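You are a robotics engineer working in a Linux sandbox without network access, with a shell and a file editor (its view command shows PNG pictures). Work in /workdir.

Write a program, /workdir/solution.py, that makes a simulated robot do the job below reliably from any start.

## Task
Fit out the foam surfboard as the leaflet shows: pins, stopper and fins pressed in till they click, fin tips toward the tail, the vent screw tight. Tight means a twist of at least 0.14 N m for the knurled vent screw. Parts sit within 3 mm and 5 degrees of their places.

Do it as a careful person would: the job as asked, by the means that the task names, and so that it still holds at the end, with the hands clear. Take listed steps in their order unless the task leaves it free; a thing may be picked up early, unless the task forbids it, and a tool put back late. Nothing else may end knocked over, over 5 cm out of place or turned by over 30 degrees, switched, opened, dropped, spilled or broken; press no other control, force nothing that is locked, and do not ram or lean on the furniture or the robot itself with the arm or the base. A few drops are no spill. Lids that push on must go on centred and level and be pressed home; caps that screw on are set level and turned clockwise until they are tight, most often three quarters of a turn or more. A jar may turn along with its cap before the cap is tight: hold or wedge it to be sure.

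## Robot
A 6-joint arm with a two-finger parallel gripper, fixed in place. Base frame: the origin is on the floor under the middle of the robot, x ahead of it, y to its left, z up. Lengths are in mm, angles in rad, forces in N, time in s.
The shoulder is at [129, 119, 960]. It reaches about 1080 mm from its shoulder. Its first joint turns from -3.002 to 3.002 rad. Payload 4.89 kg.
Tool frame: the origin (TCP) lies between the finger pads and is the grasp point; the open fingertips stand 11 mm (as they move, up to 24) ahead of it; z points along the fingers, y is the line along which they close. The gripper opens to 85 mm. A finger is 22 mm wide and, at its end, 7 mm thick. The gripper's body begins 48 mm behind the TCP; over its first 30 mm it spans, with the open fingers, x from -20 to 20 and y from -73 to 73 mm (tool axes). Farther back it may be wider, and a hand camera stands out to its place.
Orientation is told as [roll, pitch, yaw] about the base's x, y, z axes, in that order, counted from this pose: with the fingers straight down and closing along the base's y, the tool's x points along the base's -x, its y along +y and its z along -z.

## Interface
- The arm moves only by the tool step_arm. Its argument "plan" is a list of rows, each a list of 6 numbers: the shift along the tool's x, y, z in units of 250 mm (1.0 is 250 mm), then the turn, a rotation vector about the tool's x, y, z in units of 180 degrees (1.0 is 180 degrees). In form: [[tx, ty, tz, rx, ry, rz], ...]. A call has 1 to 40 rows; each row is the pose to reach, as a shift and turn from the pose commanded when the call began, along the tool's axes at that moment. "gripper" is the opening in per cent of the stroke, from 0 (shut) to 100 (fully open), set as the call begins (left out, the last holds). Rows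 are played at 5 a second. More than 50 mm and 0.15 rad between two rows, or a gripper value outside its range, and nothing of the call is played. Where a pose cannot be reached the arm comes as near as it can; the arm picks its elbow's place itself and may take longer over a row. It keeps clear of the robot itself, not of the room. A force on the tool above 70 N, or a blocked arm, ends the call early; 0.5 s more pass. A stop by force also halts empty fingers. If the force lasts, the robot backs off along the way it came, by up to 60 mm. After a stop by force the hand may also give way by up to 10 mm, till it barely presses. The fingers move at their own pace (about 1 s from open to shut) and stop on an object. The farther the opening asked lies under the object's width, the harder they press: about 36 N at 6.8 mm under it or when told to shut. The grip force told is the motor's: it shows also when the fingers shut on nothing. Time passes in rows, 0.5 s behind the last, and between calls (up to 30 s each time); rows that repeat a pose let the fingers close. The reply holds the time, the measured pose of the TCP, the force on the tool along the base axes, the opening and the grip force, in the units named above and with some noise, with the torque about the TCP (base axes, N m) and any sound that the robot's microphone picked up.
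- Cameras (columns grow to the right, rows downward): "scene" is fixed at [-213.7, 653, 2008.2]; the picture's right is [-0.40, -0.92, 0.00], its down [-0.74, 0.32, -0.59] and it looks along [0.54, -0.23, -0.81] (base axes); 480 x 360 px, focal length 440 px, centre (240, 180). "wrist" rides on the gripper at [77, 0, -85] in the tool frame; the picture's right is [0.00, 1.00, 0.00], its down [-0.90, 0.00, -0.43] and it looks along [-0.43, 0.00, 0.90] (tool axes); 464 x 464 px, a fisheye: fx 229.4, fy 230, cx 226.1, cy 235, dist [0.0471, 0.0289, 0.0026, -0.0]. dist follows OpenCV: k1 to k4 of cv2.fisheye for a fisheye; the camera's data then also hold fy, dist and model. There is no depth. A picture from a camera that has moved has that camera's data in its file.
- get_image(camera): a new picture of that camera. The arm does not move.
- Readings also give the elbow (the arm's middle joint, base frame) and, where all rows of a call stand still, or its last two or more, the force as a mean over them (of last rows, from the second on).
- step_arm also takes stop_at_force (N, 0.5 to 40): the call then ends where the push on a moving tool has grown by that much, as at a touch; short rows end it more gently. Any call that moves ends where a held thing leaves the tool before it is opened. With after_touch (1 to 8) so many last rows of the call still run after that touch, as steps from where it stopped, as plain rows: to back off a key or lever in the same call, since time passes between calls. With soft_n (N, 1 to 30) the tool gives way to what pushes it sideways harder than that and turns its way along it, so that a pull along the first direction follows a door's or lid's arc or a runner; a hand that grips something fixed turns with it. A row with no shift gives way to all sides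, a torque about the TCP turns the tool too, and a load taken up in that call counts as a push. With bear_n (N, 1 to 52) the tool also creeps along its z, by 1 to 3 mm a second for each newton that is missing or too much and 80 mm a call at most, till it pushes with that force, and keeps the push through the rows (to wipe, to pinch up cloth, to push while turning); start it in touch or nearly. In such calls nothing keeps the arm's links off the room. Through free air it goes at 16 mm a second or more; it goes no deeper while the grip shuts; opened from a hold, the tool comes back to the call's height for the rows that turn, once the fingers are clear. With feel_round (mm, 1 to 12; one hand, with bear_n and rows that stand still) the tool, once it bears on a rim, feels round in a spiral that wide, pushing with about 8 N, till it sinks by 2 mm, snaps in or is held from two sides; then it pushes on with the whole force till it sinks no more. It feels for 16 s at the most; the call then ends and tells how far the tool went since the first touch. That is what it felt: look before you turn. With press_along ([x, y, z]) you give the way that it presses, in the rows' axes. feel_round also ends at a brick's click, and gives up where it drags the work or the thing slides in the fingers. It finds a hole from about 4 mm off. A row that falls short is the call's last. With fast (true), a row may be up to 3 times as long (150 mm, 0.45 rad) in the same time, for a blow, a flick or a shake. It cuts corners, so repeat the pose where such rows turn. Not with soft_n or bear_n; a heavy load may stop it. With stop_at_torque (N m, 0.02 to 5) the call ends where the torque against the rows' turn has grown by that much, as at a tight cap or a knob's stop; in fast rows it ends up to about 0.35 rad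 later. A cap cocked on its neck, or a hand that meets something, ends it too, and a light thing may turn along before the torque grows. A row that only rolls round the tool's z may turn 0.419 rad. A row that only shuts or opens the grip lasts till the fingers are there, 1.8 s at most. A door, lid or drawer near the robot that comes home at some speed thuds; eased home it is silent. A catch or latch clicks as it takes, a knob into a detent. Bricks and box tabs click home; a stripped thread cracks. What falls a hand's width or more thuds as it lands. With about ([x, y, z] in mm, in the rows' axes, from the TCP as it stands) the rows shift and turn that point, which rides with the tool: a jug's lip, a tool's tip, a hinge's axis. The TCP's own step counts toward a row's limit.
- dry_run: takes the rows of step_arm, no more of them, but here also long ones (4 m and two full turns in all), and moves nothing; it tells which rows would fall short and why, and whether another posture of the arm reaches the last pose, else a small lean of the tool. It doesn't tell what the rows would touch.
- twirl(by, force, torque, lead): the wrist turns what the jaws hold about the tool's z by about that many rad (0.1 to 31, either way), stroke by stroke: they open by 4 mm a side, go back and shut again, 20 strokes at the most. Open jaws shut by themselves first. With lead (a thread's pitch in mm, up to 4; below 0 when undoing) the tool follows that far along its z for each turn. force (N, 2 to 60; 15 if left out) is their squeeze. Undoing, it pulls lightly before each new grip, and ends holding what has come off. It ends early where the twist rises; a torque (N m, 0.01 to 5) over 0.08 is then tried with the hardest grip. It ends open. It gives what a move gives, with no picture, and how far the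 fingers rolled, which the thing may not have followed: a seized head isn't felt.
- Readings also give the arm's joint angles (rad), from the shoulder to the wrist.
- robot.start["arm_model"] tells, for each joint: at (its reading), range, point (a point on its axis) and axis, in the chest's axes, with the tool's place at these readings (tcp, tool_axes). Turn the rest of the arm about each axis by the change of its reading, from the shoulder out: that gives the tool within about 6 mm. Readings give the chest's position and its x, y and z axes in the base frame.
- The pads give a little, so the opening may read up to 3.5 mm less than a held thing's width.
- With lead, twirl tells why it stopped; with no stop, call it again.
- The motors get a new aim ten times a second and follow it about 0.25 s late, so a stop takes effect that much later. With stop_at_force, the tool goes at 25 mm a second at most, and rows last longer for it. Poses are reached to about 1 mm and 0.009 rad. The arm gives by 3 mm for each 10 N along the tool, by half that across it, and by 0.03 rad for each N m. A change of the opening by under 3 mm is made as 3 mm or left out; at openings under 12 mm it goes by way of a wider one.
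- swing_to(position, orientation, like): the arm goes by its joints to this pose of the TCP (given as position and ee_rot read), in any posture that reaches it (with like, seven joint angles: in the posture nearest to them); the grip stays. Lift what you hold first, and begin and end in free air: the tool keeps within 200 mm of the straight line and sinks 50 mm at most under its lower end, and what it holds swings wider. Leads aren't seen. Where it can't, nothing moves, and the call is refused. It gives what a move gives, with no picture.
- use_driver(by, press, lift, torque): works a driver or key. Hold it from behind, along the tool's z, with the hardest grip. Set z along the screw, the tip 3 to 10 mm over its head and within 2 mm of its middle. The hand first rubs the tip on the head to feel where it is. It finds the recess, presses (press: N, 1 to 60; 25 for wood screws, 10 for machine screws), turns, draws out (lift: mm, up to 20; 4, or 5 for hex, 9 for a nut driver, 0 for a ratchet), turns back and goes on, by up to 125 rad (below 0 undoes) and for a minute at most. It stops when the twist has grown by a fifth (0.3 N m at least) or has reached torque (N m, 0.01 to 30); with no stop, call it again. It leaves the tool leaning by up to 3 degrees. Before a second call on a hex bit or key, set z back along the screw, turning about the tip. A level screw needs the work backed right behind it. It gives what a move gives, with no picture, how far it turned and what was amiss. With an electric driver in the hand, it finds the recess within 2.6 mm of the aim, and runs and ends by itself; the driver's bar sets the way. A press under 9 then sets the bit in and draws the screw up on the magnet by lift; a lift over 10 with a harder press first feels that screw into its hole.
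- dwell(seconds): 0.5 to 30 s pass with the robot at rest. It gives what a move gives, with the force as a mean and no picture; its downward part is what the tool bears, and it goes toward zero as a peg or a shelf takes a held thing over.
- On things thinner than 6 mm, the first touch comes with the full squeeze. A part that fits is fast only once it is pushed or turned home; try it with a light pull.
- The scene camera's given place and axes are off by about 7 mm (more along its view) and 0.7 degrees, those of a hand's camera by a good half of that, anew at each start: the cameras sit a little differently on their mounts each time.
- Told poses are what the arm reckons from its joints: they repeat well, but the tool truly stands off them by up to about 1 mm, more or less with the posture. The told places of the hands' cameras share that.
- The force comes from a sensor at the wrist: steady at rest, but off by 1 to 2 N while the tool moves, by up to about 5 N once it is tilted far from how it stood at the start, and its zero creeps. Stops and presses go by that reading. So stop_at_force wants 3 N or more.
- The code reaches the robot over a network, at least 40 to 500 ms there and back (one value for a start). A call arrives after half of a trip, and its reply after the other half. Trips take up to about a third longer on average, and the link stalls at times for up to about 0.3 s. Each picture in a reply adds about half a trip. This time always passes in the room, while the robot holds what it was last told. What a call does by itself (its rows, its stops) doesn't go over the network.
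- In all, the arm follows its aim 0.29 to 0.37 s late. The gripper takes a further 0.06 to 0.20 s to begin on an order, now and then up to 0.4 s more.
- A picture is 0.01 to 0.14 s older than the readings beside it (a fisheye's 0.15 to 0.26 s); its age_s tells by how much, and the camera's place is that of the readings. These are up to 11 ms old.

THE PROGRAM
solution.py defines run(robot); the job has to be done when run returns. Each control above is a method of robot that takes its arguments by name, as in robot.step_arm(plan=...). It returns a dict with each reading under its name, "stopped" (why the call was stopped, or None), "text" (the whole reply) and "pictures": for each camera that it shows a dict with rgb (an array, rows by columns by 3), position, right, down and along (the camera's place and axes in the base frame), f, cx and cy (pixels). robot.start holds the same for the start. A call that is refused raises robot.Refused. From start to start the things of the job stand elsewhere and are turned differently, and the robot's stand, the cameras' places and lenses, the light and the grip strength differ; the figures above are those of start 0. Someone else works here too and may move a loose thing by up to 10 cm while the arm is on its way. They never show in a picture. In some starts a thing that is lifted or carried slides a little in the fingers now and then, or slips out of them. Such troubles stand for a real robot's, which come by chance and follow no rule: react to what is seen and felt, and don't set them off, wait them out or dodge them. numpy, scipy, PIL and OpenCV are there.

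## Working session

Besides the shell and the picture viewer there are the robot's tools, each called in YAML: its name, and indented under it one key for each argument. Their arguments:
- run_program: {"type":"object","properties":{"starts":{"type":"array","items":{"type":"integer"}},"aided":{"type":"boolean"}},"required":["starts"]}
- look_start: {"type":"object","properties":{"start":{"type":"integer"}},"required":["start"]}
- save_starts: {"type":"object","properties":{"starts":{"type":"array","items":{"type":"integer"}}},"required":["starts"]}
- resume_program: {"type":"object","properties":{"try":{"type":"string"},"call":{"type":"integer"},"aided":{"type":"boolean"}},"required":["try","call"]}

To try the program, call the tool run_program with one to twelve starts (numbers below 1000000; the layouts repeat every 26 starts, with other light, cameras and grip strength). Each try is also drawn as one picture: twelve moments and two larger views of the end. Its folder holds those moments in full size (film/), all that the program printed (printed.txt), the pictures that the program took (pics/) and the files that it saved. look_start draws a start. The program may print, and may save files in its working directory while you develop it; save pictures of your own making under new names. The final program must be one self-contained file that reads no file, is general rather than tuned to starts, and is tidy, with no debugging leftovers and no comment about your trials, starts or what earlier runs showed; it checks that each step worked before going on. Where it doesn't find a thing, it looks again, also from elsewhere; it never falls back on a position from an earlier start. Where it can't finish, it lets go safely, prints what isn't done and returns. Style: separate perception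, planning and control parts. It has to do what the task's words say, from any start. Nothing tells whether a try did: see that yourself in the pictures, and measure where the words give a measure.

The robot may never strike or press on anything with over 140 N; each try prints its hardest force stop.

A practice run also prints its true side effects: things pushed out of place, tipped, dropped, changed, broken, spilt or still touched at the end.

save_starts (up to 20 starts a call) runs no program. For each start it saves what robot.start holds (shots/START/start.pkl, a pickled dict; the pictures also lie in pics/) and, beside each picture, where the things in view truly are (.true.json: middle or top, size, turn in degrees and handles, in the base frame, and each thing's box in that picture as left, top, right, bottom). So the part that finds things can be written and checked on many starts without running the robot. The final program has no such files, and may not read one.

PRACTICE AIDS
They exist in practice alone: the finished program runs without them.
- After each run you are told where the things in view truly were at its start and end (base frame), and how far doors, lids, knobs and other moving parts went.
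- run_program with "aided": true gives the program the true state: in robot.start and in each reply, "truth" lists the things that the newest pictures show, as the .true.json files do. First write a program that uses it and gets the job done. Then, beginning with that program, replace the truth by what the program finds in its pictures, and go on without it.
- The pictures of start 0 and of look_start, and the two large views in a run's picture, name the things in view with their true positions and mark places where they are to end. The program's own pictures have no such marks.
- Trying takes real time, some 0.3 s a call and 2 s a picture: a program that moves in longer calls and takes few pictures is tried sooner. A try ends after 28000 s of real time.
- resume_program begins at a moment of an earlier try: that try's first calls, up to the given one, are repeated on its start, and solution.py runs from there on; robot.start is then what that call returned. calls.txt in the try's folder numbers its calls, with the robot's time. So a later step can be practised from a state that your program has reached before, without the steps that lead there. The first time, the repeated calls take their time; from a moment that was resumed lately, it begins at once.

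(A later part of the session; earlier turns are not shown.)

```bash
cd /workdir; cat src/6_*
```

```text
# =============================================================================
# Planning
# =============================================================================

def upright(position, yaw=0.0):
    """A tool pose with the fingers straight down."""
    return pose(position, turn(Z * yaw) @ DOWN)


def tool_yaw(tool):
    """The turn about the vertical that, with the smallest tilt after it, gives a tool's pose."""
    x, y = tool[:3, 0], tool[:3, 1]
    return math.atan2(-x[1] - y[0], y[1] - x[0])


def aimed(target, away, yaw, tilt):
    """A tool pose `away` mm from a target that it points at, tilted by a rotation vector."""
    rotation = turn(tilt) @ turn(Z * yaw) @ DOWN
    return pose(np.asarray(target) - away * rotation[:, 2], rotation)


class Linkage:
    """Where the arm's wrist stands for a pose of the tool, and whether it gets there."""

    def __init__(self, model, chest):
        points, axes = np.array(model["point"]) + chest, np.array(model["axis"])
        tcp, side = np.array(model["tcp"]) + chest, axes[1]
        self.hub = points[0]
        self.offset = (tcp - points[0]) @ side
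        self.length = (tcp - points[5]) @ axes[6]
        self.stub = (points[5] - tcp) @ axes[5]
        self.span = np.linalg.norm(np.cross(np.diff(points[[1, 3, 4]], axis=0), side), axis=1).sum()
        self.roll_limit = model["range"][-1][1]

    def wrist(self, tools):
        """The three wrist joints' centres and the last joint's angle, for an array of poses."""
        along = tools[..., :3, 2]
        last = tools[..., :3, 3] - self.length * along
        out = last - self.hub
        radius = np.maximum(np.hypot(out[..., 0], out[..., 1]), abs(self.offset) + 1)
        azimuth = np.arctan2(out[..., 1], out[..., 0]) - np.arcsin(self.offset / radius)
        side = np.stack([-np.sin(azimuth), np.cos(azimuth), np.zeros_like(azimuth)], axis=-1)
        back = unit(np.cross(side, along))
        middle = last + self.stub * back
        across = tools[..., :3, 0]
        roll = np.arctan2((np.cross(back, across) * along).sum(axis=-1), (back * across).sum(axis=-1))
        return np.stack([last, middle, middle - self.offset * side], axis=-2), roll

    def stretch(self, tools):
        """How far the two long links must reach."""
        return np.linalg.norm(self.wrist(tools)[0][..., 2, :] - self.hub, axis=-1)

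    def reaches(self, tools):
        stretch, roll = self.stretch(tools), self.wrist(tools)[1]
        return (stretch < self.span - 3) & (stretch > 200) & (np.abs(roll) < self.roll_limit - 0.08)

    def drawn_in(self, tool):
        """The pose, moved toward the robot as far as is needed to reach it."""
        inward = unit((self.hub - tool[:3, 3]) * (1, 1, 0))
        while self.stretch(tool) > self.span - 6 and np.hypot(*(self.hub - tool[:3, 3])[:2]) > 300:
            tool = shifted(tool, 3 * inward)
        return tool

    def line(self, start, end, step, turn_step=0.13):
        """Poses on a straight way, turning the way round that the last joint allows."""
        tilts = [turn_vector(swing(-Z, tool[:3, 2])) for tool in (start, end)]
        yaws = [tool_yaw(start), tool_yaw(end)]
        rolls = self.wrist(np.array([start, end]))[1]
        spin = wrap(yaws[1] - yaws[0] + rolls[1] - rolls[0]) - (rolls[1] - rolls[0])
        angle = abs(spin) + np.linalg.norm(tilts[1] - tilts[0])
        count = max(1, math.ceil(distance(start, end) / step), math.ceil(angle / turn_step))
        return [pose((1 - share) * start[:3, 3] + share * end[:3, 3],
                     turn((1 - share) * tilts[0] + share * tilts[1]) @ turn(Z * (yaws[0] + share * spin)) @ DOWN)
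                for share in np.arange(1, count + 1) / count]


@dataclass
class Move:
    """A way to take hold of a part, and the pose to leave it in."""
    manner: str         # "fit", "stick" (loosely into a hole), "lay" (on the deck) or "drag"
    start: np.ndarray   # the part's pose
    hold: np.ndarray    # the tool's pose in the part's frame
    width: float
    goal: np.ndarray


def opening_for(width):
    return min(width + 13, FULL_OPENING)


def ways_to_hold(part):
    """Every grasp with the jaws closing about level, the plainest first: (cost, start, hold, width)."""
    kind, frame = part.kind, part.pose
    if kind.form == "plug" and abs(frame[2, 2]) < 0.999:
        level = unit(np.cross(Z, frame[:3, 2]))
        frame = pose(frame[:3, 3], np.column_stack([np.cross(level, frame[:3, 2]), level, frame[:3, 2]]))
    rolls = (0, -0.1, 0.1, -0.2, 0.2) if kind.form == "box" and part.stands else (0,)
    angles = list(itertools.product(np.arange(-7, 8) * 0.17, rolls))
    tilts = Rotation.from_euler("YX", angles).as_matrix()
    spots = [(0, 8), (0, 5), (-6, 8), (6, 8), (-6, 4), (6, 4), (-9, 9), (9, 9), (0, 3), (-9, 3), (9, 3), (-6, 1), (6, 1)]
    ways = []
    for start, grip, sign in itertools.product(kind.alike(frame), kind.grips, (1, -1)):
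        axis, up = sign * unit(np.array(grip.axis, float)), start[2, :3]
        mirrored = sign < 0 and kind.symmetry > 1 and not axis[2]
        if mirrored or abs(axis @ up) > (0.05 if kind.form == "plug" else 0.45) or np.dot(grip.point, up) < -7:
            continue
        down = unit(axis * (axis @ up) - up)
        for (pitch, roll), rotation in zip(angles, np.column_stack([np.cross(axis, down), axis, down]) @ tilts):
            for rank, (side, depth) in enumerate(spots):
                hold = pose(grip.point + rotation @ (side, 0, depth - fingertip(grip.width)), rotation)
                ways.append((grip.cost + pitch ** 2 + 3 * abs(roll) + rank / 20, start, hold, grip.width))
    return sorted(ways, key=lambda way: way[0] + abs(tool_yaw(way[1] @ way[2])) / 8)


class Planner:
    """Knows what stands where, and finds grasps and routes that keep clear of it."""

    ROOMY = 20.0
    RISES = (0, 10, 22, 36, 52, 70, 95)

    def __init__(self, linkage):
        self.linkage, self.parts = linkage, []
        self.bench, self.floors, self.unseen = None, [], []

    def learn_bench(self):
        """Infer the bench, the tray and the rack from the parts that stand on them."""
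        self.bench = min(place(part.pose, part.kind.corners)[:, 2].min() for part in self.parts)
        self.floors = [block((-900, -900, self.bench - 99), (900, 900, self.bench))]
        for form, rim in (("plug", (20, 20, 0)), ("fin", (8, 18, 0))):
            group = [part for part in self.parts if part.kind.form == form]
            feet = np.vstack([place(part.pose, part.kind.corners[np.abs(part.kind.corners[:, 2]) < 1])
                              for part in group])
            top = np.median([part.position[2] for part in group]) - 0.5
            self.floors.append(block((*(feet.min(axis=0) - rim)[:2], self.bench - 9),
                                     (*(feet.max(axis=0) + rim)[:2], top)))
            for part in group:
                part.home = part.pose
        for side in (-1, 1):
            front = 70 + max([part.position[0] for part in self.parts if part.position[1] * side > 0], default=100)
            self.unseen.append(block((front, side * 215, self.bench), (900, side * 900, self.bench + 280)))

    def solids(self, skip=None):
        """Everything that can hide a part."""
        return [BOARD] + [solid for part in self.parts if part is not skip and not part.held for solid in part.solids]

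    def obstacles(self, skip=None):
        """Solids, each with the room that is to be left round it."""
        loose = [(solid, 0.0 if lean(part.pose) < 0.05 and abs(part.position[2]) < 2 else 1.5)
                 for part in self.parts if part is not skip and not part.held for solid in part.solids]
        return loose + [(solid, 0.0) for solid in [BOARD] + self.floors + self.unseen]

    def room(self, balls, radii, obstacles):
        """The smallest gap between each set of balls and the obstacles, up to ROOMY."""
        gaps = np.full(len(balls), self.ROOMY)
        reach = radii[:, None] + self.ROOMY
        lows, highs = balls - reach, balls + reach
        lowest, highest = lows.min(axis=1), highs.max(axis=1)
        for solid, margin in obstacles:
            low, high = solid.bounds
            sets = np.flatnonzero(((highest > low) & (lowest < high)).all(axis=1))
            which, ball = np.nonzero(((highs[sets] > low) & (lows[sets] < high)).all(axis=2))
            np.minimum.at(gaps, sets[which], solid.gap(balls[sets[which], ball]) - radii[ball] - margin)
        return gaps

    def hand_room(self, tools, opening, obstacles, load=None):
        """The room round the hand, the wrist and a load (given in the tool's frame)."""
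        tools = np.array(tools)
        points, radii = hand_balls(round(opening))
        if load is not None:
            points = np.vstack([points, place(load.pose, load.kind.skin)])
        balls = points @ tools[:, :3, :3].transpose(0, 2, 1) + tools[:, None, :3, 3]
        radii = np.r_[radii, np.zeros(len(points) - len(radii)), 62, 62, 62]
        return self.room(np.hstack([balls, self.linkage.wrist(tools)[0]]), radii, obstacles)

    def part_room(self, kind, poses, obstacles):
        return self.room(np.array([place(frame, kind.skin) for frame in poses]), np.zeros(len(kind.skin)), obstacles)

    def accessible(self, tools, opening, obstacles, margin=0.8):
        """The indices of those tool poses that can be come down to from above."""
        tools = np.array(tools)
        for first in range(0, len(tools), 48):
            batch = np.arange(first, min(first + 48, len(tools)))
            batch = batch[self.linkage.reaches(tools[batch])]
            for rise in self.RISES:
                if len(batch):
                    raised = [shifted(tool, Z * rise) for tool in tools[batch]]
                    batch = batch[self.hand_room(raised, opening, obstacles) > margin + min(rise / 5, 2)]
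            yield from batch

    def route(self, start, goal, opening, load=None):
        """Waypoints up, across and down again; None if there is no way.

        The way is no higher than it must be, and a load goes round what it would have to be lifted far over.
        """
        obstacles = self.obstacles()

        def room(first, second):
            return self.hand_room([first] + self.linkage.line(first, second, 10), opening, obstacles, load).min()

        snug = min(3, *self.hand_room([start, goal], opening, obstacles, load)) - 1.5
        lowest = max(start[2, 3], goal[2, 3])
        options = [(rise, None) for rise in np.arange(0, 340 - min(lowest, 250), 8)]
        if load is not None:
            options += [(rise, turn(Z * k * math.pi / 4) @ X * 170) for rise in range(0, 40, 8) for k in range(8)]
        for rise, detour in sorted(options, key=lambda option: option[0] + 40 * (option[1] is not None)):
            way = [self.linkage.drawn_in(shifted(tool, Z * (lowest + rise - tool[2, 3]))) for tool in (start, goal)]
            if detour is not None:
                way.insert(1, shifted(way[1], detour))
                if not self.linkage.reaches(way[1]):
                    continue
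            if (all(room(*leg) > 10 for leg in zip(way, way[1:]))
                    and min(room(start, way[0]), room(way[-1], goal)) > snug):
                return way + [goal]
        return None

    def way_out(self, tool, opening):
        """Where to draw the open hand to from a part that it has let go of."""
        back = -tool[:3, 2]
        obstacles = [(solid, 0.0) for solid, _ in self.obstacles()]
        ways = [[shifted(tool, direction * length) for length in range(4, 60, 5)]
                for direction in (Z, back, unit(back * (1, 1, 0.2)))]
        rooms = [self.hand_room(way, opening, obstacles).min() for way in ways]
        return self.linkage.drawn_in(ways[np.minimum(rooms, 1.5).argmax()][-1])

    def vantage(self, eye, opening):
        """An upright pose of the tool with the camera at `eye`, or as near to it as there is room for."""
        shifts = sorted(lattice((-60, 0, 0), (0, 0, 285), 15).reshape(-1, 3), key=np.linalg.norm)
        tools = np.array([self.linkage.drawn_in(upright(eye + shift - DOWN @ CAMERA)) for shift in shifts])
        usable = self.linkage.reaches(tools) & (self.hand_room(tools, opening, self.obstacles()) > 12)
        return tools[usable.argmax() if usable.any() else -1]

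    # ---- choosing what to do with a part ------------------------------------

    def liftable(self, kind, frame, obstacles):
        lifted = [shifted(frame, Z * rise) for rise in range(round(kind.depth) + 4, 110, 10)]
        return self.part_room(kind, lifted, obstacles).min() > 2

    def fitting_move(self, part, seat):
        """Take an upright part from straight above, if it can be lifted and put in like that."""
        kind, obstacles = part.kind, self.obstacles(skip=part)
        if not part.stands or not self.liftable(kind, part.pose, obstacles):
            return None
        holds = [pose((grip.point[0], 0, kind.tips + fingertip(kind.width)), DOWN)
                 for grip in kind.grips if grip.cost < 0.3]
        options = sorted(itertools.product(kind.alike(part.pose), holds),
                         key=lambda pair: abs(tool_yaw(pair[0] @ pair[1])) + abs(pair[1][0, 3]) / 100)
        options = [(start, hold) for start, hold in options
                   if kind.form == "fin" or abs(tool_yaw(start @ hold)) < 2.2]
        opening = opening_for(kind.width)
        for index in self.accessible([start @ hold for start, hold in options], opening, obstacles):
            start, hold = options[index]
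            goals = sorted(kind.alike(seat.pose), key=lambda goal: abs(tool_yaw(goal @ hold)))
            for end in self.accessible([shifted(goal @ hold, Z * 6) for goal in goals], opening, obstacles):
                return Move("fit", start, hold, kind.width, goals[end])
        return None

    def open_holds(self, part, limit):
        """The plainest of a part's grasps that the hand has room for."""
        obstacles = self.obstacles(skip=part) + [(solid, 0.0) for solid in part.solids]
        ways, found = ways_to_hold(part), []
        for width in {way[3] for way in ways}:
            same = [way for way in ways if way[3] == width]
            free = self.accessible([start @ hold for _, start, hold, _ in same], opening_for(width), obstacles)
            found += [same[index] for index in itertools.islice(free, limit)]
        return sorted(found, key=lambda way: way[0])

    def dragging_move(self, part):
        """Slide a part that is hemmed in along the bench, to where the hand has room."""
        kind, obstacles = part.kind, self.obstacles(skip=part)
        beside = [(solid, margin) for solid, margin in obstacles if solid is not self.floors[0]]
        if place(part.pose, kind.corners)[:, 2].min() > self.bench + 5:
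            return None
        shifts = sorted(lattice((-140, -140, 0), (140, 140, 0), 10).reshape(-1, 3), key=np.linalg.norm)
        shifts = [shift for shift in shifts[1:] if (part.position + shift)[0] > min(DECK[0][0] + 60, part.position[0] - 1)]
        yaw = wrap(2 * heading(part.pose)) / 2 if kind.form == "box" else 0
        above = upright((*part.position[:2], self.bench + 12 + fingertip(kind.width)), yaw)
        snug = min(3, self.part_room(kind, [part.pose], beside)[0] - 1)
        holds = self.open_holds(part, 40)
        free = self.accessible([shifted(above, shift) for shift in shifts], opening_for(kind.width), obstacles, 5)
        for shift in (shifts[index] for index in itertools.islice(free, 120)):
            way = [shift * share + 2 * Z for share in np.linspace(0, 1, 14)]
            if (self.part_room(kind, [shifted(part.pose, step) for step in way], beside).min() < snug
                    or not self.liftable(kind, shifted(part.pose, shift), obstacles)):
                continue
            for _, start, hold, width in holds[:12]:
                tools = np.array([shifted(start @ hold, step) for step in way])
                if (self.linkage.reaches(tools).all() and self.hand_room(tools, width, obstacles).min() > 2
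                        and list(self.accessible(tools[-1:], opening_for(width), obstacles))):
                    return Move("drag", start, hold, width, shifted(start, shift))
        return None

    def righting_goals(self, part, seat):
        """Where to leave a fallen part upright or nearer to it: (cost, manner, goal, its pose when let go)."""
        kind = part.kind
        if kind.form == "fin" or (kind.form == "plug" and lean(part.pose) < 2.2):
            holes = [part.home] if kind is VENT else [seat.pose, part.home]
            return [(rank * 0.5, "stick", goal, shifted(goal, Z * (kind.depth - 9)))
                    for rank, hole in enumerate(holes) for goal in kind.alike(hole)]
        tilts = [math.pi / 2 * Y] if kind.form == "plug" else [0 * X, 0.4 * X] if lean(part.pose) < 2 else [1.9 * X]
        others = [(solid, 0.0) for solid in self.solids(skip=part)[1:]]
        goals = []
        for spot, tilt, sign, step in itertools.product(FLAT_SPOTS, tilts, (1, -1), range(12)):
            rotation = turn(Z * step * math.pi / 6) @ turn(sign * tilt)
            goal = pose((*spot, 1 - (kind.corners @ rotation[2]).min()), rotation)
            if self.part_room(kind, [goal], others)[0] > 15:
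                goals += [(fall / 20, "lay", shifted(goal, Z * fall), shifted(goal, Z * fall))
                          for fall in ((0, 10, 20) if kind.form == "box" else (0,))]
        return goals

    def righting_move(self, part, seat):
        """Take a fallen part with the hand leaning one way, and put it down leaning the other."""
        obstacles = self.obstacles(skip=part)
        if not self.liftable(part.kind, part.pose, obstacles):
            return None
        goals, options = self.righting_goals(part, seat), []
        ends = np.array([goal[3] for goal in goals]).reshape(-1, 4, 4)
        for cost, start, hold, width in self.open_holds(part, 200):
            tools = ends @ hold
            costs = cost + np.arccos(np.clip(-tools[:, 2, 2], -1, 1)) ** 2 + np.abs(self.linkage.wrist(tools)[1]) / 8
            options += [(costs[index] + goals[index][0], tools[index], Move(goals[index][1], start, hold, width, goals[index][2]))
                        for index in np.flatnonzero(self.linkage.reaches(tools) & (tools[:, 2, 2] < -0.3))]
        options.sort(key=lambda option: option[0])
        for width in dict.fromkeys(move.width for _, _, move in options):
            same = [option for option in options if option[2].width == width][:4000]
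            for index in self.accessible([tool for _, tool, _ in same], opening_for(width), obstacles):
                return same[index][2]
        return None

    def next_move(self, part, seat):
        """What to do with a part to bring it nearer to its seat; None if nothing can be done."""
        move = self.fitting_move(part, seat) if part.stands else self.righting_move(part, seat)
        return move or self.dragging_move(part)
```

```bash
cd /workdir; cat src/7_* src/8_*
```

```text
# =============================================================================
# Control
# =============================================================================

GIVE = 0.3  # how far the arm yields to a push along the tool, in mm per N


class Mishap(Exception):
    """A step went wrong in a way that another attempt may mend."""


class Lost(Mishap):
    """A part is not where it was thought to be."""


class Arm:
    """The robot's calls, with poses given in a frame of the caller's choice."""

    def __init__(self, robot):
        self.robot = robot
        self.frame = np.eye(4)
        self.camera = Camera(robot.start["pictures"]["wrist"])
        self.linkage = Linkage(robot.start["arm_model"], np.array(robot.start["chest position"]))
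        self.reply = robot.start
        self.sounds = ""

    def change_frame(self, frame):
        """Work from now on in a frame that is given in the present one."""
        self.frame = self.frame @ frame
        self.linkage.hub = place(inverse(frame), self.linkage.hub)

    @property
    def tool(self):
        rotation = Rotation.from_euler("xyz", self.reply["ee_rot"]).as_matrix() @ DOWN
        return inverse(self.frame) @ pose(self.reply["position"], rotation)

    @property
    def opening(self):
        return float(np.clip(self.reply["gripper_width"], 0, FULL_OPENING))

    @property
    def force(self):
        return np.array(self.reply["wrist_force"]) @ self.frame[:3, :3]

    def note(self, reply):
        """Take in a call's reply. Gives why the call stopped, or None."""
        self.reply = reply
        self.sounds += " ".join(line for line in reply["text"].splitlines() if "heard" in line)
        stopped = reply["stopped"]
        if stopped and "left the tool" in stopped:
            raise Lost("the part slipped out of the fingers")
        return stopped

    def play(self, steps, opening=None, **options):
        """One call through poses that are given in the tool's frame."""
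        plan = [[*(step[:3, 3] / 250).tolist(), *(turn_vector(step[:3, :3]) / math.pi).tolist()]
                for step in steps]
        if opening is not None:
            options["gripper"] = float(np.clip(100 * opening / FULL_OPENING, 0, 100))
        return self.note(self.robot.step_arm(plan=plan, **options))

    def follow(self, tools, opening=None, **options):
        for first in range(0, len(tools), 24):
            stopped = self.play([inverse(self.tool) @ tool for tool in tools[first:first + 24]], opening, **options)
            if stopped:
                return stopped
        return None

    def go(self, tool, step=40.0, opening=None):
        """Move through free air."""
        stopped = self.follow(self.linkage.line(self.tool, tool, step), opening)
        if stopped or distance(self.tool, tool) > 15:
            raise Mishap(f"the arm was stopped on its way ({stopped})")

    def creep(self, tool, limit):
        """Move slowly till the push grows by `limit`. Gives whether it did."""
        return self.follow(self.linkage.line(self.tool, tool, 4, 0.04), stop_at_force=limit) is not None

    def bear(self, force, rows, **options):
        """Push straight down with a given force."""
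        self.play([np.eye(4)] * rows, bear_n=force, press_along=(-self.tool[2, :3]).tolist(), **options)

    def ease(self, force):
        """Take back the give of the arm after a push, so that it bears no more."""
        self.play([pose(self.tool[2, :3] * GIVE * force)])

    def grip(self, opening):
        self.play([np.eye(4)], opening)

    def twirl(self, **options):
        return self.note(self.robot.twirl(**options))

    def look(self):
        """A picture, taken once the arm has come to rest."""
        self.note(self.robot.dwell(seconds=0.5))
        picture = self.robot.get_image(camera="wrist")["pictures"]["wrist"]
        return View(self.camera, picture, self.frame, self.tool, self.opening)


class Hand:
    """Moves about the work, and takes, carries and fits one part at a time."""

    OFFSETS = sorted(lattice((-3, -3, 0), (3, 3, 0), 1.5).reshape(-1, 3), key=np.linalg.norm)

    def __init__(self, arm, planner):
        self.arm, self.planner = arm, planner
        self.part = None    # the part in the fingers
        self.load = None    # the same, with its pose in the tool's frame
        self.skews = []     # how far to the side the camera has seen held parts that were centred

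    def travel(self, goal, opening=None):
        """Go to a pose by a route that keeps clear."""
        arm = self.arm
        route = self.planner.route(arm.tool, goal, max(opening or 0, arm.opening), self.load)
        if route is None:
            raise Mishap("there is no clear route")
        for leg, waypoint in enumerate(route):
            wanted = opening if leg == 1 else None
            if wanted or distance(arm.tool, waypoint) > 1.5 or np.abs(arm.tool - waypoint)[:3, :3].max() > 0.02:
                arm.go(waypoint, 40 if self.load is None else 25, wanted)

    def peek(self, eye):
        """A view from about the given place."""
        self.travel(self.planner.vantage(eye, self.arm.opening))
        return self.arm.look()

    # ---- taking and leaving ---------------------------------------------------

    def take(self, part, move, views):
        """Close the fingers on a part, after a last look at it."""
        arm, kind = self.arm, part.kind
        opening, others = opening_for(move.width), self.planner.solids(skip=part)
        part.pose, grasp = move.start, move.start @ move.hold
        tips = place(grasp, Z * fingertip(opening))[2] - 11 * math.hypot(*grasp[:2, 2])
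        rise = 14 + np.clip(part.exposed[:, 2].max() - tips, 0, 70)
        self.travel(arm.linkage.drawn_in(shifted(grasp, Z * rise)), opening)
        last = arm.look()
        if fit_part(part, [last], slack_of(kind, 1, 1e-3, 0.01), others, (3, 2)).quality < 0.4:
            raise Lost(f"the {kind.name} was moved")
        part.pose = fit_part(part, views + [last], slack_of(kind, 2, 1e-3, 0.02), others, (3, 2, 2)).pose
        grasp = part.pose @ move.hold
        if not arm.creep(shifted(grasp, Z * 8), 6):
            arm.creep(grasp, 6)
        if distance(arm.tool, grasp) > 3.5:
            raise Lost(f"the fingers met something beside the {kind.name}")
        offset = inverse(arm.tool) @ grasp
        arm.grip(0)
        if not -5 < arm.opening - move.width < 8:
            raise Lost(f"the fingers did not close on the {kind.name}")
        in_pads = pose(offset[:3, 3] * (1, 0, 1), turn(turn_vector(offset[:3, :3]) * Y))
        in_pads[1, 3] = np.median(self.skews or [0])
        self.part, self.load = part, Part(kind, in_pads @ inverse(move.hold), held=True)
        part.held = True

    @property
    def held_pose(self):
        return self.arm.tool @ self.load.pose

    def tool_for(self, frame):
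        """The tool's pose that puts the held part at a given pose."""
        return frame @ inverse(self.load.pose)

    def pads(self):
        """A frame between the pads, with y along their closing and z as near to up as can be."""
        tool = self.arm.tool
        side = tool[:3, 1]
        ahead = unit(np.cross(side, Z))
        return pose(place(tool, Z * (fingertip(self.arm.opening) - 8)), np.column_stack([ahead, side, np.cross(ahead, side)]))

    def check_hold(self):
        """Look at the held part, and take account of any slide in the fingers."""
        view, kind = self.arm.look(), self.load.kind
        held = Part(kind, self.held_pose, held=True)
        firm = fit_part(held, [view], (0.3, 0.5, 0.5, 0.005, 0.005, 0.005), axes=self.pads())
        loose = fit_part(held, [view], (0.5, 0.5, 4.0, 0.02, 0.05, 0.01), axes=self.pads())
        self.held_fits = (view, held, firm, loose)
        slid = np.abs(place(loose.pose, kind.corners) - place(firm.pose, kind.corners)).max() > 1.5
        fit = loose if slid and loose.quality > firm.quality - 0.03 else firm
        if fit.quality > 0.45:
            self.load.pose = inverse(view.tool) @ fit.pose
            if kind.form != "fin":
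                self.skews.append(place(self.load.pose, Z * kind.height / 2)[1])

    def let_go(self):
        """Open the fingers and draw them clear."""
        arm = self.arm
        if self.load is not None:
            self.part.pose, self.part.held = self.held_pose, False
        self.part = self.load = None
        arm.grip(opening_for(arm.opening))
        arm.go(self.planner.way_out(arm.tool, arm.opening), 12)

    def make_safe(self):
        """Set down whatever is still held, and draw back."""
        arm = self.arm
        try:
            if self.load is not None and arm.opening > 3:
                arm.creep(shifted(arm.tool, -Z * (self.held_pose[2, 3] - self.planner.bench)), 4)
        except Lost:
            pass
        self.let_go()

    # ---- moving a held part -------------------------------------------------

    def drag(self, goal):
        start = self.held_pose
        self.arm.go(self.tool_for(shifted(start, Z * 2)))
        self.arm.go(self.tool_for(shifted(goal, Z * 2)), 10)
        self.arm.creep(self.tool_for(shifted(goal, -Z)), 4)

    def carry(self, goal):
        """Lift the held part out of its place and bring it to a pose."""
        if self.arm.creep(shifted(self.arm.tool, Z * (self.load.kind.depth + 6)), 15):
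            raise Mishap(f"the {self.load.kind.name} is caught")
        self.travel(self.tool_for(goal))

    def depth_in(self, hole):
        """How deep the held part's lower end is in an opening; `hole` is its pose when fully in."""
        return hole[2, 3] + self.load.kind.depth - self.held_pose[2, 3]

    def touch_down(self, hole, offset):
        """Lower the held part toward an opening till it is well in or meets something."""
        arm = self.arm
        mouth = self.tool_for(shifted(hole, offset + Z * self.load.kind.depth))
        arm.go(shifted(mouth, Z * 12), 10)
        if not arm.creep(shifted(mouth, Z * 4), 4):
            arm.creep(shifted(mouth, -Z * 9), 4)
        return self.depth_in(hole)

    def enter(self, hole):
        """Get the held part into an opening, feeling for it if need be."""
        arm, kind = self.arm, self.load.kind
        for offset in self.OFFSETS[:5 if kind.form == "plug" else 21]:
            if self.touch_down(hole, offset) > 5:
                return
            arm.bear(8, 6, **({"feel_round": 5} if kind.form == "plug" else {}))
            arm.ease(8)
            if self.depth_in(hole) > 4:
                return
            arm.go(shifted(arm.tool, Z * 8))
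            if kind.form != "fin":
                self.check_hold()
        raise Mishap(f"the {kind.name} does not go in")

    # ---- making a held part fast --------------------------------------------

    def lower(self):
        """Let a box down into its pocket till the fingertips nearly meet the deck."""
        arm = self.arm
        arm.creep(shifted(arm.tool, Z * (1 + fingertip(arm.opening) - arm.tool[2, 3])), 6)

    def clicks(self, force):
        self.arm.sounds = ""
        self.arm.bear(force, 13)
        self.arm.ease(force)
        return "snap" in self.arm.sounds or "click" in self.arm.sounds

    def withstands_pull(self):
        self.arm.ease(16)
        pull = -self.arm.force[2]
        self.arm.ease(-8)
        return pull > 5

    def press(self, seat):
        """Push a part that stands in its seat down till it clicks."""
        if not (self.clicks(24) or self.clicks(32) or (self.depth_in(seat) > self.load.kind.depth - 3
                                                       and self.withstands_pull())):
            raise Mishap(f"the {self.load.kind.name} did not click")

    def set_fin(self, seat):
        """Press a fin into its slot. The camera sees it only edge on, so a slide is told by touch."""
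        arm = self.arm
        depth = self.touch_down(seat, 0 * Y)
        if depth < -2:
            # It hangs lower than it was taken, and then it also droops toward its heavy tail.
            droop = self.held_pose[:3, 1] * -0.035
            pads = pose(self.pads()[:3, 3])
            self.load.pose = inverse(arm.tool) @ pads @ pose(Z * (depth + 1.3), turn(droop)) @ inverse(pads) @ self.held_pose
            self.touch_down(seat, 0 * Y)
        for aside in (1.3, -1.3, 2.6, -2.6, None):
            before = self.depth_in(seat)
            if self.clicks(24):
                return
            if self.depth_in(seat) - before > 3 or aside is None:
                raise Mishap(f"the {self.load.kind.name} went in aslant")
            arm.go(shifted(arm.tool, Z * 8))
            self.touch_down(seat, aside * Y)

    def screw(self, seat):
        """Turn the vent screw in till it is tight."""
        arm = self.arm
        self.touch_down(seat, 0 * Y)
        arm.bear(4, 5)
        self.part.pose, self.part.held, self.load = seat, False, None
        for _ in range(5):
            arm.twirl(by=12, force=15, torque=0.3, lead=1.75)
            if "torque asked" in arm.reply["text"]:
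                return
        raise Mishap("the vent screw does not come tight")


# =============================================================================
# The job
# =============================================================================

class Unfinished(Exception):
    """The job cannot be carried on."""


class Scout:
    """Takes the camera to where things can be seen, and keeps the planner's picture of them true."""

    STRETCHES = [(60, -310), (60, 310), (60, 0), (330, 0), (60, 540), (60, -540), (330, 330)]

    def __init__(self, hand, kinds):
        self.hand, self.arm, self.planner = hand, hand.arm, hand.planner
        self.kinds = kinds  # one entry for each part that the job needs

    def view_from(self, tool):
        self.arm.go(self.arm.linkage.drawn_in(tool))
        return self.arm.look()

    # ---- finding the board --------------------------------------------------

    def lookouts(self):
        """Views from on high: from where the arm stands, then along arcs round the robot."""
        yield self.arm.look()
        hub, start = self.arm.linkage.hub, self.arm.tool[:3, 3]
        height = max(start[2], hub[2] + 170)
        self.arm.go(upright((*start[:2], height), heading(self.arm.tool @ pose(rotation=DOWN))))
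        for radius, azimuths in ((520, (0, 0.6, -0.6)), (640, (-0.9, -0.3, 0.3, 0.9)),
                                 (520, (1.3, 0.6, 0, -0.6, -1.3))):
            for azimuth in azimuths:
                spot = hub + turn(Z * azimuth) @ (radius, 0, height - hub[2])
                yield self.view_from(upright(spot, azimuth))

    def find_board(self):
        arm = self.arm
        for view in self.lookouts():
            board = spot_board(view, np.arange(view.eye[2] - 620, view.eye[2] - 160, 12.0))
            if board is None:
                continue
            over = board @ upright((90, 0, 210))
            arm.go(shifted(arm.tool, Z * max(0, over[2, 3] - arm.tool[2, 3])))
            board = spot_board(self.view_from(over), board[2, 3] + np.arange(-48, 49, 8.0))
            if board is not None and self.measure_board(board):
                return
        raise Unfinished("the board was not found")

    def measure_board(self, guess):
        """Look at the deck from several sides, and take up the board's frame if it fits."""
        arm = self.arm
        arm.change_frame(guess)
        views = [self.view_from(aimed(*stand)) for stand in (
            ((150, 0, 0), 130, 0, (0, 0, 0)),
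            ((150, 110, 0), 70, 0, (0, 0, 0)),
            ((60, 30, 0), 110, 1.5, (0.3, 0, 0)),
            ((70, 0, 0), 110, 0, (0, -0.45, 0)),
            ((50, -20, 0), 70, 0, (0, 0, 0)),
            ((60, -30, 0), 110, -1.5, (-0.3, 0, 0)),
            ((150, -100, 0), 70, 0, (0, 0, 0)),
            ((110, 0, 0), 120, 0, (0, 0.35, 0)))]
        fit = calibrate(views)
        arm.go(arm.linkage.drawn_in(upright((60, 0, 200))))
        if fit is None:
            arm.change_frame(inverse(arm.frame))
            return False
        arm.camera.white = deck_white(views)
        arm.camera.mount = fit[1]
        arm.change_frame(fit[0])
        return True

    # ---- finding the parts --------------------------------------------------

    def scan(self, x, y):
        """Four views of the stretch of bench or deck round a spot."""
        views = [self.hand.peek(np.array([x + dx, y + dy, 285.0]))
                 for dx, dy in ((0, -80), (0, 80), (-130, 80), (-130, -80))]
        return ColourVolume(views, np.array([x - 190, y - 170, -100]), (x + 150, y + 170, 60), 4, self.planner.solids())

    def missing(self):
        return Counter(self.kinds) - Counter(part.kind for part in self.planner.parts)

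    def survey(self):
        """Find all the parts; they are laid out upright on both sides of the board."""
        parts = self.planner.parts
        volumes = [self.scan(*spot) for spot in self.STRETCHES[:2]]
        for kind, count in self.missing().items():
            parts += find_parts(volumes, kind, kind.rests[:1], parts, count)
        self.search((30, 280))
        self.planner.learn_bench()

    def search(self, near):
        """Look for missing parts, however they lie: first round a spot, then farther off."""
        parts = self.planner.parts
        for spot in [near] + sorted(self.STRETCHES, key=lambda spot: math.dist(spot, near)):
            if not self.missing():
                return
            volume = self.scan(*spot)
            for kind, count in self.missing().items():
                for part in find_parts([volume], kind, kind.rests, parts, count + 2):
                    if self.missing()[kind]:
                        parts.append(part)
                        try:
                            self.examine(part)
                        except Lost:
                            parts.remove(part)
        if self.missing():
            raise Unfinished("not found: " + ", ".join(kind.name for kind in self.missing()))

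    def close_views(self, part):
        """Two views of a part, one from each side."""
        aside = 95 if part.kind.form == "fin" else 70
        eyes = [part.middle + (-45, side * aside, 165) for side in (-1, 1)]
        return [self.hand.peek(eye) for eye in sorted(eyes, key=lambda eye: math.dist(eye, self.arm.tool[:3, 3]))]

    def examine(self, part):
        """Measure a part's pose afresh. Gives the views that show it."""
        views = self.close_views(part)
        fit = fit_resting(part, views, self.planner.solids(skip=part))
        self.last_fit = fit
        if not fit.good:
            raise Lost(f"the {part.kind.name} is not where it was")
        part.pose = fit.pose
        return views

    def sits_right(self, part):
        """Whether the pictures show a part in the pose that it was put in."""
        slack = np.array([0.3, 0.3, 3, 1, 1, 1]) * slack_of(part.kind, 1, 0.01, 0.01)
        fit = fit_part(part, self.close_views(part), slack, self.planner.solids(skip=part))
        self.last_fit = fit
        off = np.abs(place(fit.pose, part.kind.corners) - place(part.pose, part.kind.corners)).max()
        return fit.quality > 0.45 and off < (4 if part.kind is PIN else 2.8)


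class Fitter:
    """Carries out the leaflet's steps in their order, and checks each of them."""

    def __init__(self, robot):
        self.seats = leaflet()
        arm = Arm(robot)
        self.planner = Planner(arm.linkage)
        self.hand = Hand(arm, self.planner)
        self.scout = Scout(self.hand, [seat.kind for seat in self.seats])

    def choose(self, seat):
        """The part to use next: one that has strayed comes first, one that is hemmed in last."""
        fitted = [other.part for other in self.seats]
        spare = [part for part in self.planner.parts if part.kind is seat.kind and part not in fitted]
        spare.sort(key=lambda part: (part.stands and part.position[2] < -20, distance(part.pose, seat.pose)))
        return next((part for part in spare if not part.stands or self.planner.fitting_move(part, seat)), spare[0])

    def advance(self, seat, part):
        """Bring a part one move nearer to being fast in its seat."""
        hand, kind = self.hand, part.kind
        views = self.scout.examine(part)
        move = self.planner.next_move(part, seat)
        if move is None:
            raise Unfinished(f"the {kind.name} lies where the fingers cannot take it")
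        hand.take(part, move, views)
        if move.manner == "drag":
            hand.drag(move.goal)
        elif move.manner == "lay":
            hand.carry(shifted(move.goal, Z * 12))
            hand.arm.creep(hand.tool_for(move.goal), 4)
        elif move.manner == "stick":
            hand.carry(shifted(move.goal, Z * (kind.depth + 14)))
            hand.check_hold()
            hand.enter(move.goal)
        else:
            self.fit(part, move.goal, in_place=seat.holds(part))
            part.pose, part.held, hand.load = move.goal, False, None
        hand.let_go()
        if move.manner == "fit":
            if not self.scout.sits_right(part):
                raise Mishap(f"the {kind.name} does not sit right")
            seat.part = part

    def fit(self, part, goal, in_place):
        """Make the held part fast at its goal."""
        hand, kind = self.hand, part.kind
        if in_place and kind not in (BOX, VENT):
            return hand.press(goal)
        if kind.form == "fin":
            hand.carry(shifted(goal, Z * (kind.depth + 22)))
            return hand.set_fin(goal)
        hand.carry(shifted(goal, (12, 0, kind.depth + 16)))
        hand.check_hold()
        if kind is VENT:
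            return hand.screw(goal)
        hand.enter(goal)
        return hand.lower() if kind is BOX else hand.press(goal)

    def fill(self, seat):
        for _ in range(12):
            part = self.choose(seat)
            try:
                self.advance(seat, part)
            except Mishap as mishap:
                print(f"{seat.name}: {mishap}")
                self.hand.make_safe()
                if isinstance(mishap, Lost):
                    self.planner.parts.remove(part)
                    self.scout.search(part.position[:2])
                    self.planner.parts[-1].home = part.home
            if seat.part is not None:
                return
        raise Unfinished(f"the {seat.name} could not be fitted")

    def work(self):
        self.scout.find_board()
        self.scout.survey()
        for seat in self.seats:
            self.fill(seat)
        self.hand.peek(np.array([0, 0, 320.0]))


def run(robot):
    fitter = Fitter(robot)
    try:
        fitter.work()
    except (Unfinished, Mishap, robot.Refused) as trouble:
        print(f"Stopped: {trouble}")
    left = [seat.name for seat in fitter.seats if seat.part is None]
    print("Not done: " + ", ".join(left) if left else "The board is fitted out.")
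```

```bash
cd /workdir; cat dev/log.py dev/t1.py dev/drop.py tmp/cfg.py tmp/sm.sh tmp/lib.py; ls tmp runs
```

```text
# ---- dev harness ----
import pickle, sys, time, traceback
LOG=[]; _f=open('log.txt','w')
def L(*a): print(*a,file=_f,flush=True)
_look=Arm.look
def look(self):
    v=_look(self); r=self.robot
    caller=' < '.join(f.name for f in traceback.extract_stack()[-2:-6:-1])
    LOG.append(dict(n=len(LOG),tag=caller,frame=self.frame.copy(),tool=v.tool,opening=v.opening,mount=self.camera.mount.copy(),white=self.camera.white.copy(),truth=TRUTH[0],clock=self.reply['clock']))
    L('look',len(LOG)-1,caller); return v
Arm.look=look
TRUTH=[None]
class Spy:
    def __init__(s,r): s.r=r; s.start=r.start; s.Refused=r.Refused; s.n=0
    def __getattr__(s,name):
        def call(**k):
            rep=getattr(s.r,name)(**k); s.n+=1
            if 'truth' in rep: TRUTH[0]=rep['truth']
            if name not in('get_image',) and not (name=='dwell' and 'heard' not in rep['text']):
                keys=('clock','position','ee_rot','wrist_force','torque','gripper_width','grasp_force','joint','elbow','chest','stops so far')
                ex=' | '.join(l for l in rep['text'].split('\n') if not l.startswith(keys))
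                A=ARM[0]; p=place(inverse(A.frame),np.array(rep.get('position',(0,0,0)))) if A else 0
                L(' #%d'%s.n,name,len(k.get('plan',[])),{a:(round(b,1) if isinstance(b,float) else b) for a,b in k.items() if a not in('plan','press_along')} or '','t',rep.get('clock'),'p',np.round(p,1),'F',rep.get('wrist_force'),'T',rep.get('torque'),'w',rep.get('gripper_width'),ex.replace("the commanded pose now lies on the row's line, as far along as the tool got",'')[:400])
            return rep
        return call
ARM=[None]
_ai=Arm.__init__
def _init(self,robot): _ai(self,robot); ARM[0]=self
Arm.__init__=_init
def dump(): pickle.dump(LOG,open('views.pkl','wb'))

KIND={'fin box':(BOX,-4),'push pin':(PIN,-3.5),'knurled vent screw':(VENT,1),'leash stopper':(STOPPER,0),'side fin':(SIDE_FIN,42.5),'centre fin':(CENTRE_FIN,47.5)}
def true_of(part):
    out=[]
    for x in TRUTH[0] or []:
        if x['name'] in KIND and KIND[x['name']][0] is part.kind:
            k,dz=KIND[x['name']]; T=inverse(ARM[0].frame)@pose(x['centre'],turn(Z*math.radians(x['yaw']+90)))@pose((10.5 if k.form=='fin' else 0,0,-dz))
            out.append((distance(T,part.pose),(T[:3,3]-part.position).round(1).tolist(),x['tilt']))
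    return min(out)[1:] if out else None
def delta(a,b):
    d=inverse(a)@b; return '%s %s'%(d[:3,3].round(1).tolist(),np.degrees(turn_vector(d[:3,:3])).round(1).tolist())
def wrapm(cls,name,after=None,before=None):
    f=getattr(cls,name)
    def g(self,*a,**k):
        if before: L('>',name,before(self,*a))
        try: r=f(self,*a,**k)
        except Exception as e: L('!!',name,repr(e)); raise
        if after: L('=',name,after(self,*a))
        return r
    setattr(cls,name,g)
def ps(p): return '%s %s h%.1f lean%.1f true-est %s'%(p.kind.name,p.position.round(1).tolist(),math.degrees(heading(p.pose)),math.degrees(lean(p.pose)),true_of(p))
def tl(T): return '%s yaw%.0f'%(np.degrees(turn_vector(swing(-Z,T[:3,2]))[:2]).round().tolist(),math.degrees(tool_yaw(T)))
wrapm(Fitter,'fill',before=lambda s,seat:seat.name)
wrapm(Scout,'examine',after=lambda s,p:'q%.2f '%s.last_fit.quality+ps(p))
wrapm(Hand,'take',after=lambda s,p,m,v:ps(p),before=lambda s,p,m,v:'%s tilt %s -> %s at %s w%.0f'%(m.manner,tl(m.start@m.hold),tl(m.goal@m.hold),m.goal[:3,3].round().tolist(),m.width))
def _h(s):
    v,h,f,l=s.held_fits; return 'firm q%.2f %s | loose q%.2f %s | true-prior %s'%(f.quality,delta(h.pose,f.pose),l.quality,delta(h.pose,l.pose),true_of(h))
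wrapm(Hand,'check_hold',after=_h)
wrapm(Hand,'touch_down',after=lambda s,g,o:'%s depth %.1f true %s'%(np.round(o,1).tolist(),s.depth_in(g),true_of(Part(s.load.kind,s.held_pose))))
wrapm(Scout,'search',before=lambda s,n:'%s %s'%(np.round(n),[k.name for k in s.missing()]))
wrapm(Scout,'sits_right',after=lambda s,p:'q%.2f %s true %s'%(s.last_fit.quality,delta(p.pose,s.last_fit.pose),true_of(p)))
_run=run
def run(robot):
    try: _run(Spy(robot))
    finally: dump()
# forced drops (development only): DROPS = how often each seat's part is dropped, ORDER = seats to fill
_rng=np.random.default_rng(SEED)
_travel=Hand.travel; _fill=Fitter.fill; LEFT=[0]
def travel(self,goal,opening=None):
    if self.load is not None and LEFT[0]>0:
        LEFT[0]-=1; arm=self.arm
        route=self.planner.route(arm.tool,goal,arm.opening,self.load); arm.go(route[0],25)
        rows=[t for a,b in zip(route[:-2],route[1:-1]) for t in arm.linkage.line(a,b,25)]
        k=max(1,int(len(rows)*_rng.uniform(*SPAN))); arm.follow(rows[:k])
        L('DROP at',arm.tool[:3,3].round())
        try: arm.follow(rows[k:k+2] or rows[-1:],opening=opening_for(arm.opening))
        except Lost: pass
        arm.grip(0)
        raise Lost('dropped on purpose')
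    return _travel(self,goal,opening)
Hand.travel=travel
def work(self):
    self.scout.find_board(); self.scout.survey()
    for i in ORDER:
        LEFT[0]=DROPS.get(i,0)
        try: self.fill(self.seats[i])
        except (Unfinished,Mishap) as e:
            print('FAILED',self.seats[i].name,e); L('FAILED',e)
            k=self.seats[i].kind; bad=[p for p in self.planner.parts if p.kind is k and not p.stands]
            for p in bad: self.planner.parts.remove(p)
            for k,n in self.scout.missing().items():
                for _ in range(n): self.scout.kinds.remove(k)
Fitter.work=work
SEED=1; SPAN=(0.1,1); ORDER=[0,3,4,5,6,7,8,9,10]; DROPS={i:1 for i in range(3,11)}
#!/bin/bash
# summary of a run's log: per seat, number of calls, touches, troubles
for d in "$@"; do echo "== $d"; awk '/^> fill/{if(n)printf "%s:%d%s ",n,c,(t?"/t"t:""); n=substr($3,1,1) substr($4,1,1) substr($5,1,1); c=0;t=0} /^ #/{c++} /changed by as much/{t++} END{printf "%s:%d\n",n,c}' /workdir/runs/$d/log.txt; grep -n "^!!\|left the tool\|> take [dsl]" /workdir/runs/$d/log.txt | cut -c1-150; done
import glob, pickle, json, os, sys, time
from mont import mont
for f in sorted(glob.glob('/workdir/src/[0-9]_*.py')): exec(compile(open(f).read(),f,'exec'))
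def load(f): return pickle.load(open(f,'rb'))
def true_board(T):
    f=[x for x in T if x['name']=='centre fin'][0]; yaw=math.radians(f['yaw']+90); B=turn(Z*yaw)
    return pose(np.array([*f['centre'][:2],830])-B@[130,380,0],B)
def bgr(v,g=1.0): return np.ascontiguousarray((255*(v.rgb[...,::-1]/255)**g).astype(np.uint8))
def views_of(run):
    d=run if os.path.isdir(run) else '/workdir/runs/'+run
    M=load(d+'/views.pkl'); F=sorted(glob.glob(d+'/pics/*_wrist.png'),key=lambda f:int(os.path.basename(f).split('_')[0]))[1:]
    F=F[len(F)-len(M):]; V=[]
    for m,f in zip(M,F):
        p={k:(np.array(x) if isinstance(x,list) else x) for k,x in json.load(open(f[:-3]+'json')).items()}; p['rgb']=cv2.imread(f)[...,::-1]
        cam=Camera(p); cam.mount=m['mount']; cam.white=m['white']
        v=View(cam,p,m['frame'],m['tool'],m['opening']); v.meta=m; V.append(v)
    return V
KIND={'fin box':(BOX,-4),'push pin':(PIN,-3.5),'knurled vent screw':(VENT,1),'leash stopper':(STOPPER,0),'side fin':(SIDE_FIN,42.5),'centre fin':(CENTRE_FIN,47.5)}
def true_parts(v,truth=None):
    out=[]
    for x in truth or v.meta['truth']:
        if x['name'] not in KIND: continue
        k,dz=KIND[x['name']]; T=pose(x['centre'],turn(Z*math.radians(x['yaw']+90)))@pose((10.5 if k.form=='fin' else 0,0,-dz))
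        p=Part(k,inverse(v.meta['frame'])@T); p.tilt=x['tilt']; out.append(p)
    return out
RUNS=['013_start0','013_start2','013_start14']+['014_start%d'%i for i in (1,5,6,11,17,22,45)]
def all_true(V):
    P=[]
    for v in V[-24:]:
        for p in true_parts(v):
            if not any(distance(p.pose,q.pose)<10 for q in P): P.append(p)
    return P
def rewhite(V):
    c=[v for v in V if 'measure_board' in v.meta['tag']][-8:]; w=deck_white(c)
    for v in V: v.camera.white=w
    return V
def overlay(v,parts,k=2,g=0.8,others=(),crop=None):
    im=cv2.resize(bgr(v,g),None,fx=k,fy=k,interpolation=cv2.INTER_CUBIC); U=[]
    for p in parts:
        P,_=visible_outline(p,v,others); U+=list(v.project(place(p.pose,p.kind.corners))*k)
        for uv in (v.project(P)+.5)*k-.5: cv2.circle(im,(int(round(uv[0])),int(round(uv[1]))),0 if k<3 else 1,(0,255,0) if p.kind.colour not in('green','teal') else (255,0,255),-1)
    if crop:
        c=(np.min(U,0)+np.max(U,0))/2; im=cv2.getRectSubPix(im,(crop,crop),(float(round(c[0])),float(round(c[1]))))
    return im
def true_world(i):
    s=load('/workdir/shots/%d/start.pkl'%i); T={}
    for f in glob.glob('/workdir/shots/%d/pics/*.true.json'%i):
        t=json.load(open(f)); t=t['things'] if isinstance(t,dict) else t
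        for x in t: T[(x['name'],*x['centre'])]=x
    T=list(T.values()); B=true_board(T)
    class v: meta=dict(frame=B)
    P=[p for p in true_parts(v,T) if p.kind is BOX]
    P+=[Part(PIN,pose((u,w,-62))) for u in (-50,0,50) for w in (-265,-325)]+[Part(VENT,pose((105,-265,-62))),Part(STOPPER,pose((105,-325,-62)))]
    P+=[Part(SIDE_FIN,pose((140,w,-67))) for w in (260,320)]+[Part(CENTRE_FIN,pose((140,380,-67)))]
    for p in P: p.home=None if p.kind is BOX else p.pose.copy()
    lk=Linkage(s['arm_model'],np.array(s['chest position'])); lk.hub=place(inverse(B),lk.hub)
    return Planner(lk,P)
def tilt_of(T): return (np.degrees(Rotation.from_matrix(T[:3,:3]@DOWN).as_euler('xyz'))).round().astype(int)
runs:
002_start1
004_start4
005_start4
006_start4
007_start4
008_start4
009_start4
010_start0
010_start1
010_start2
010_start3
010_start5
010_start6
011_start10
011_start11
011_start2
011_start28
011_start30
011_start7
011_start8
011_start9
012_start4
013_start0
013_start14
013_start2
014_start1
014_start11
014_start17
014_start22
014_start45
014_start5
014_start6
015_start0
016_start0
017_start14
017_start17
017_start2
017_start4
017_start6
017_start9
018_start0
019_start0
020_start1
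021_start0
021_start4

tmp:
b1.py
b2.py
c1.py
cal1.py
cfg.py
cols.pkl
f1.py
f2.py
h1.py
lib.py
m1.png
m2.png
mont.py
o.png
p1.py
p2.py
pk.py
q1.py
q2.py
s1.py
s2.py
s3.py
s4.py
s5.py
sm.sh
v1.py
```

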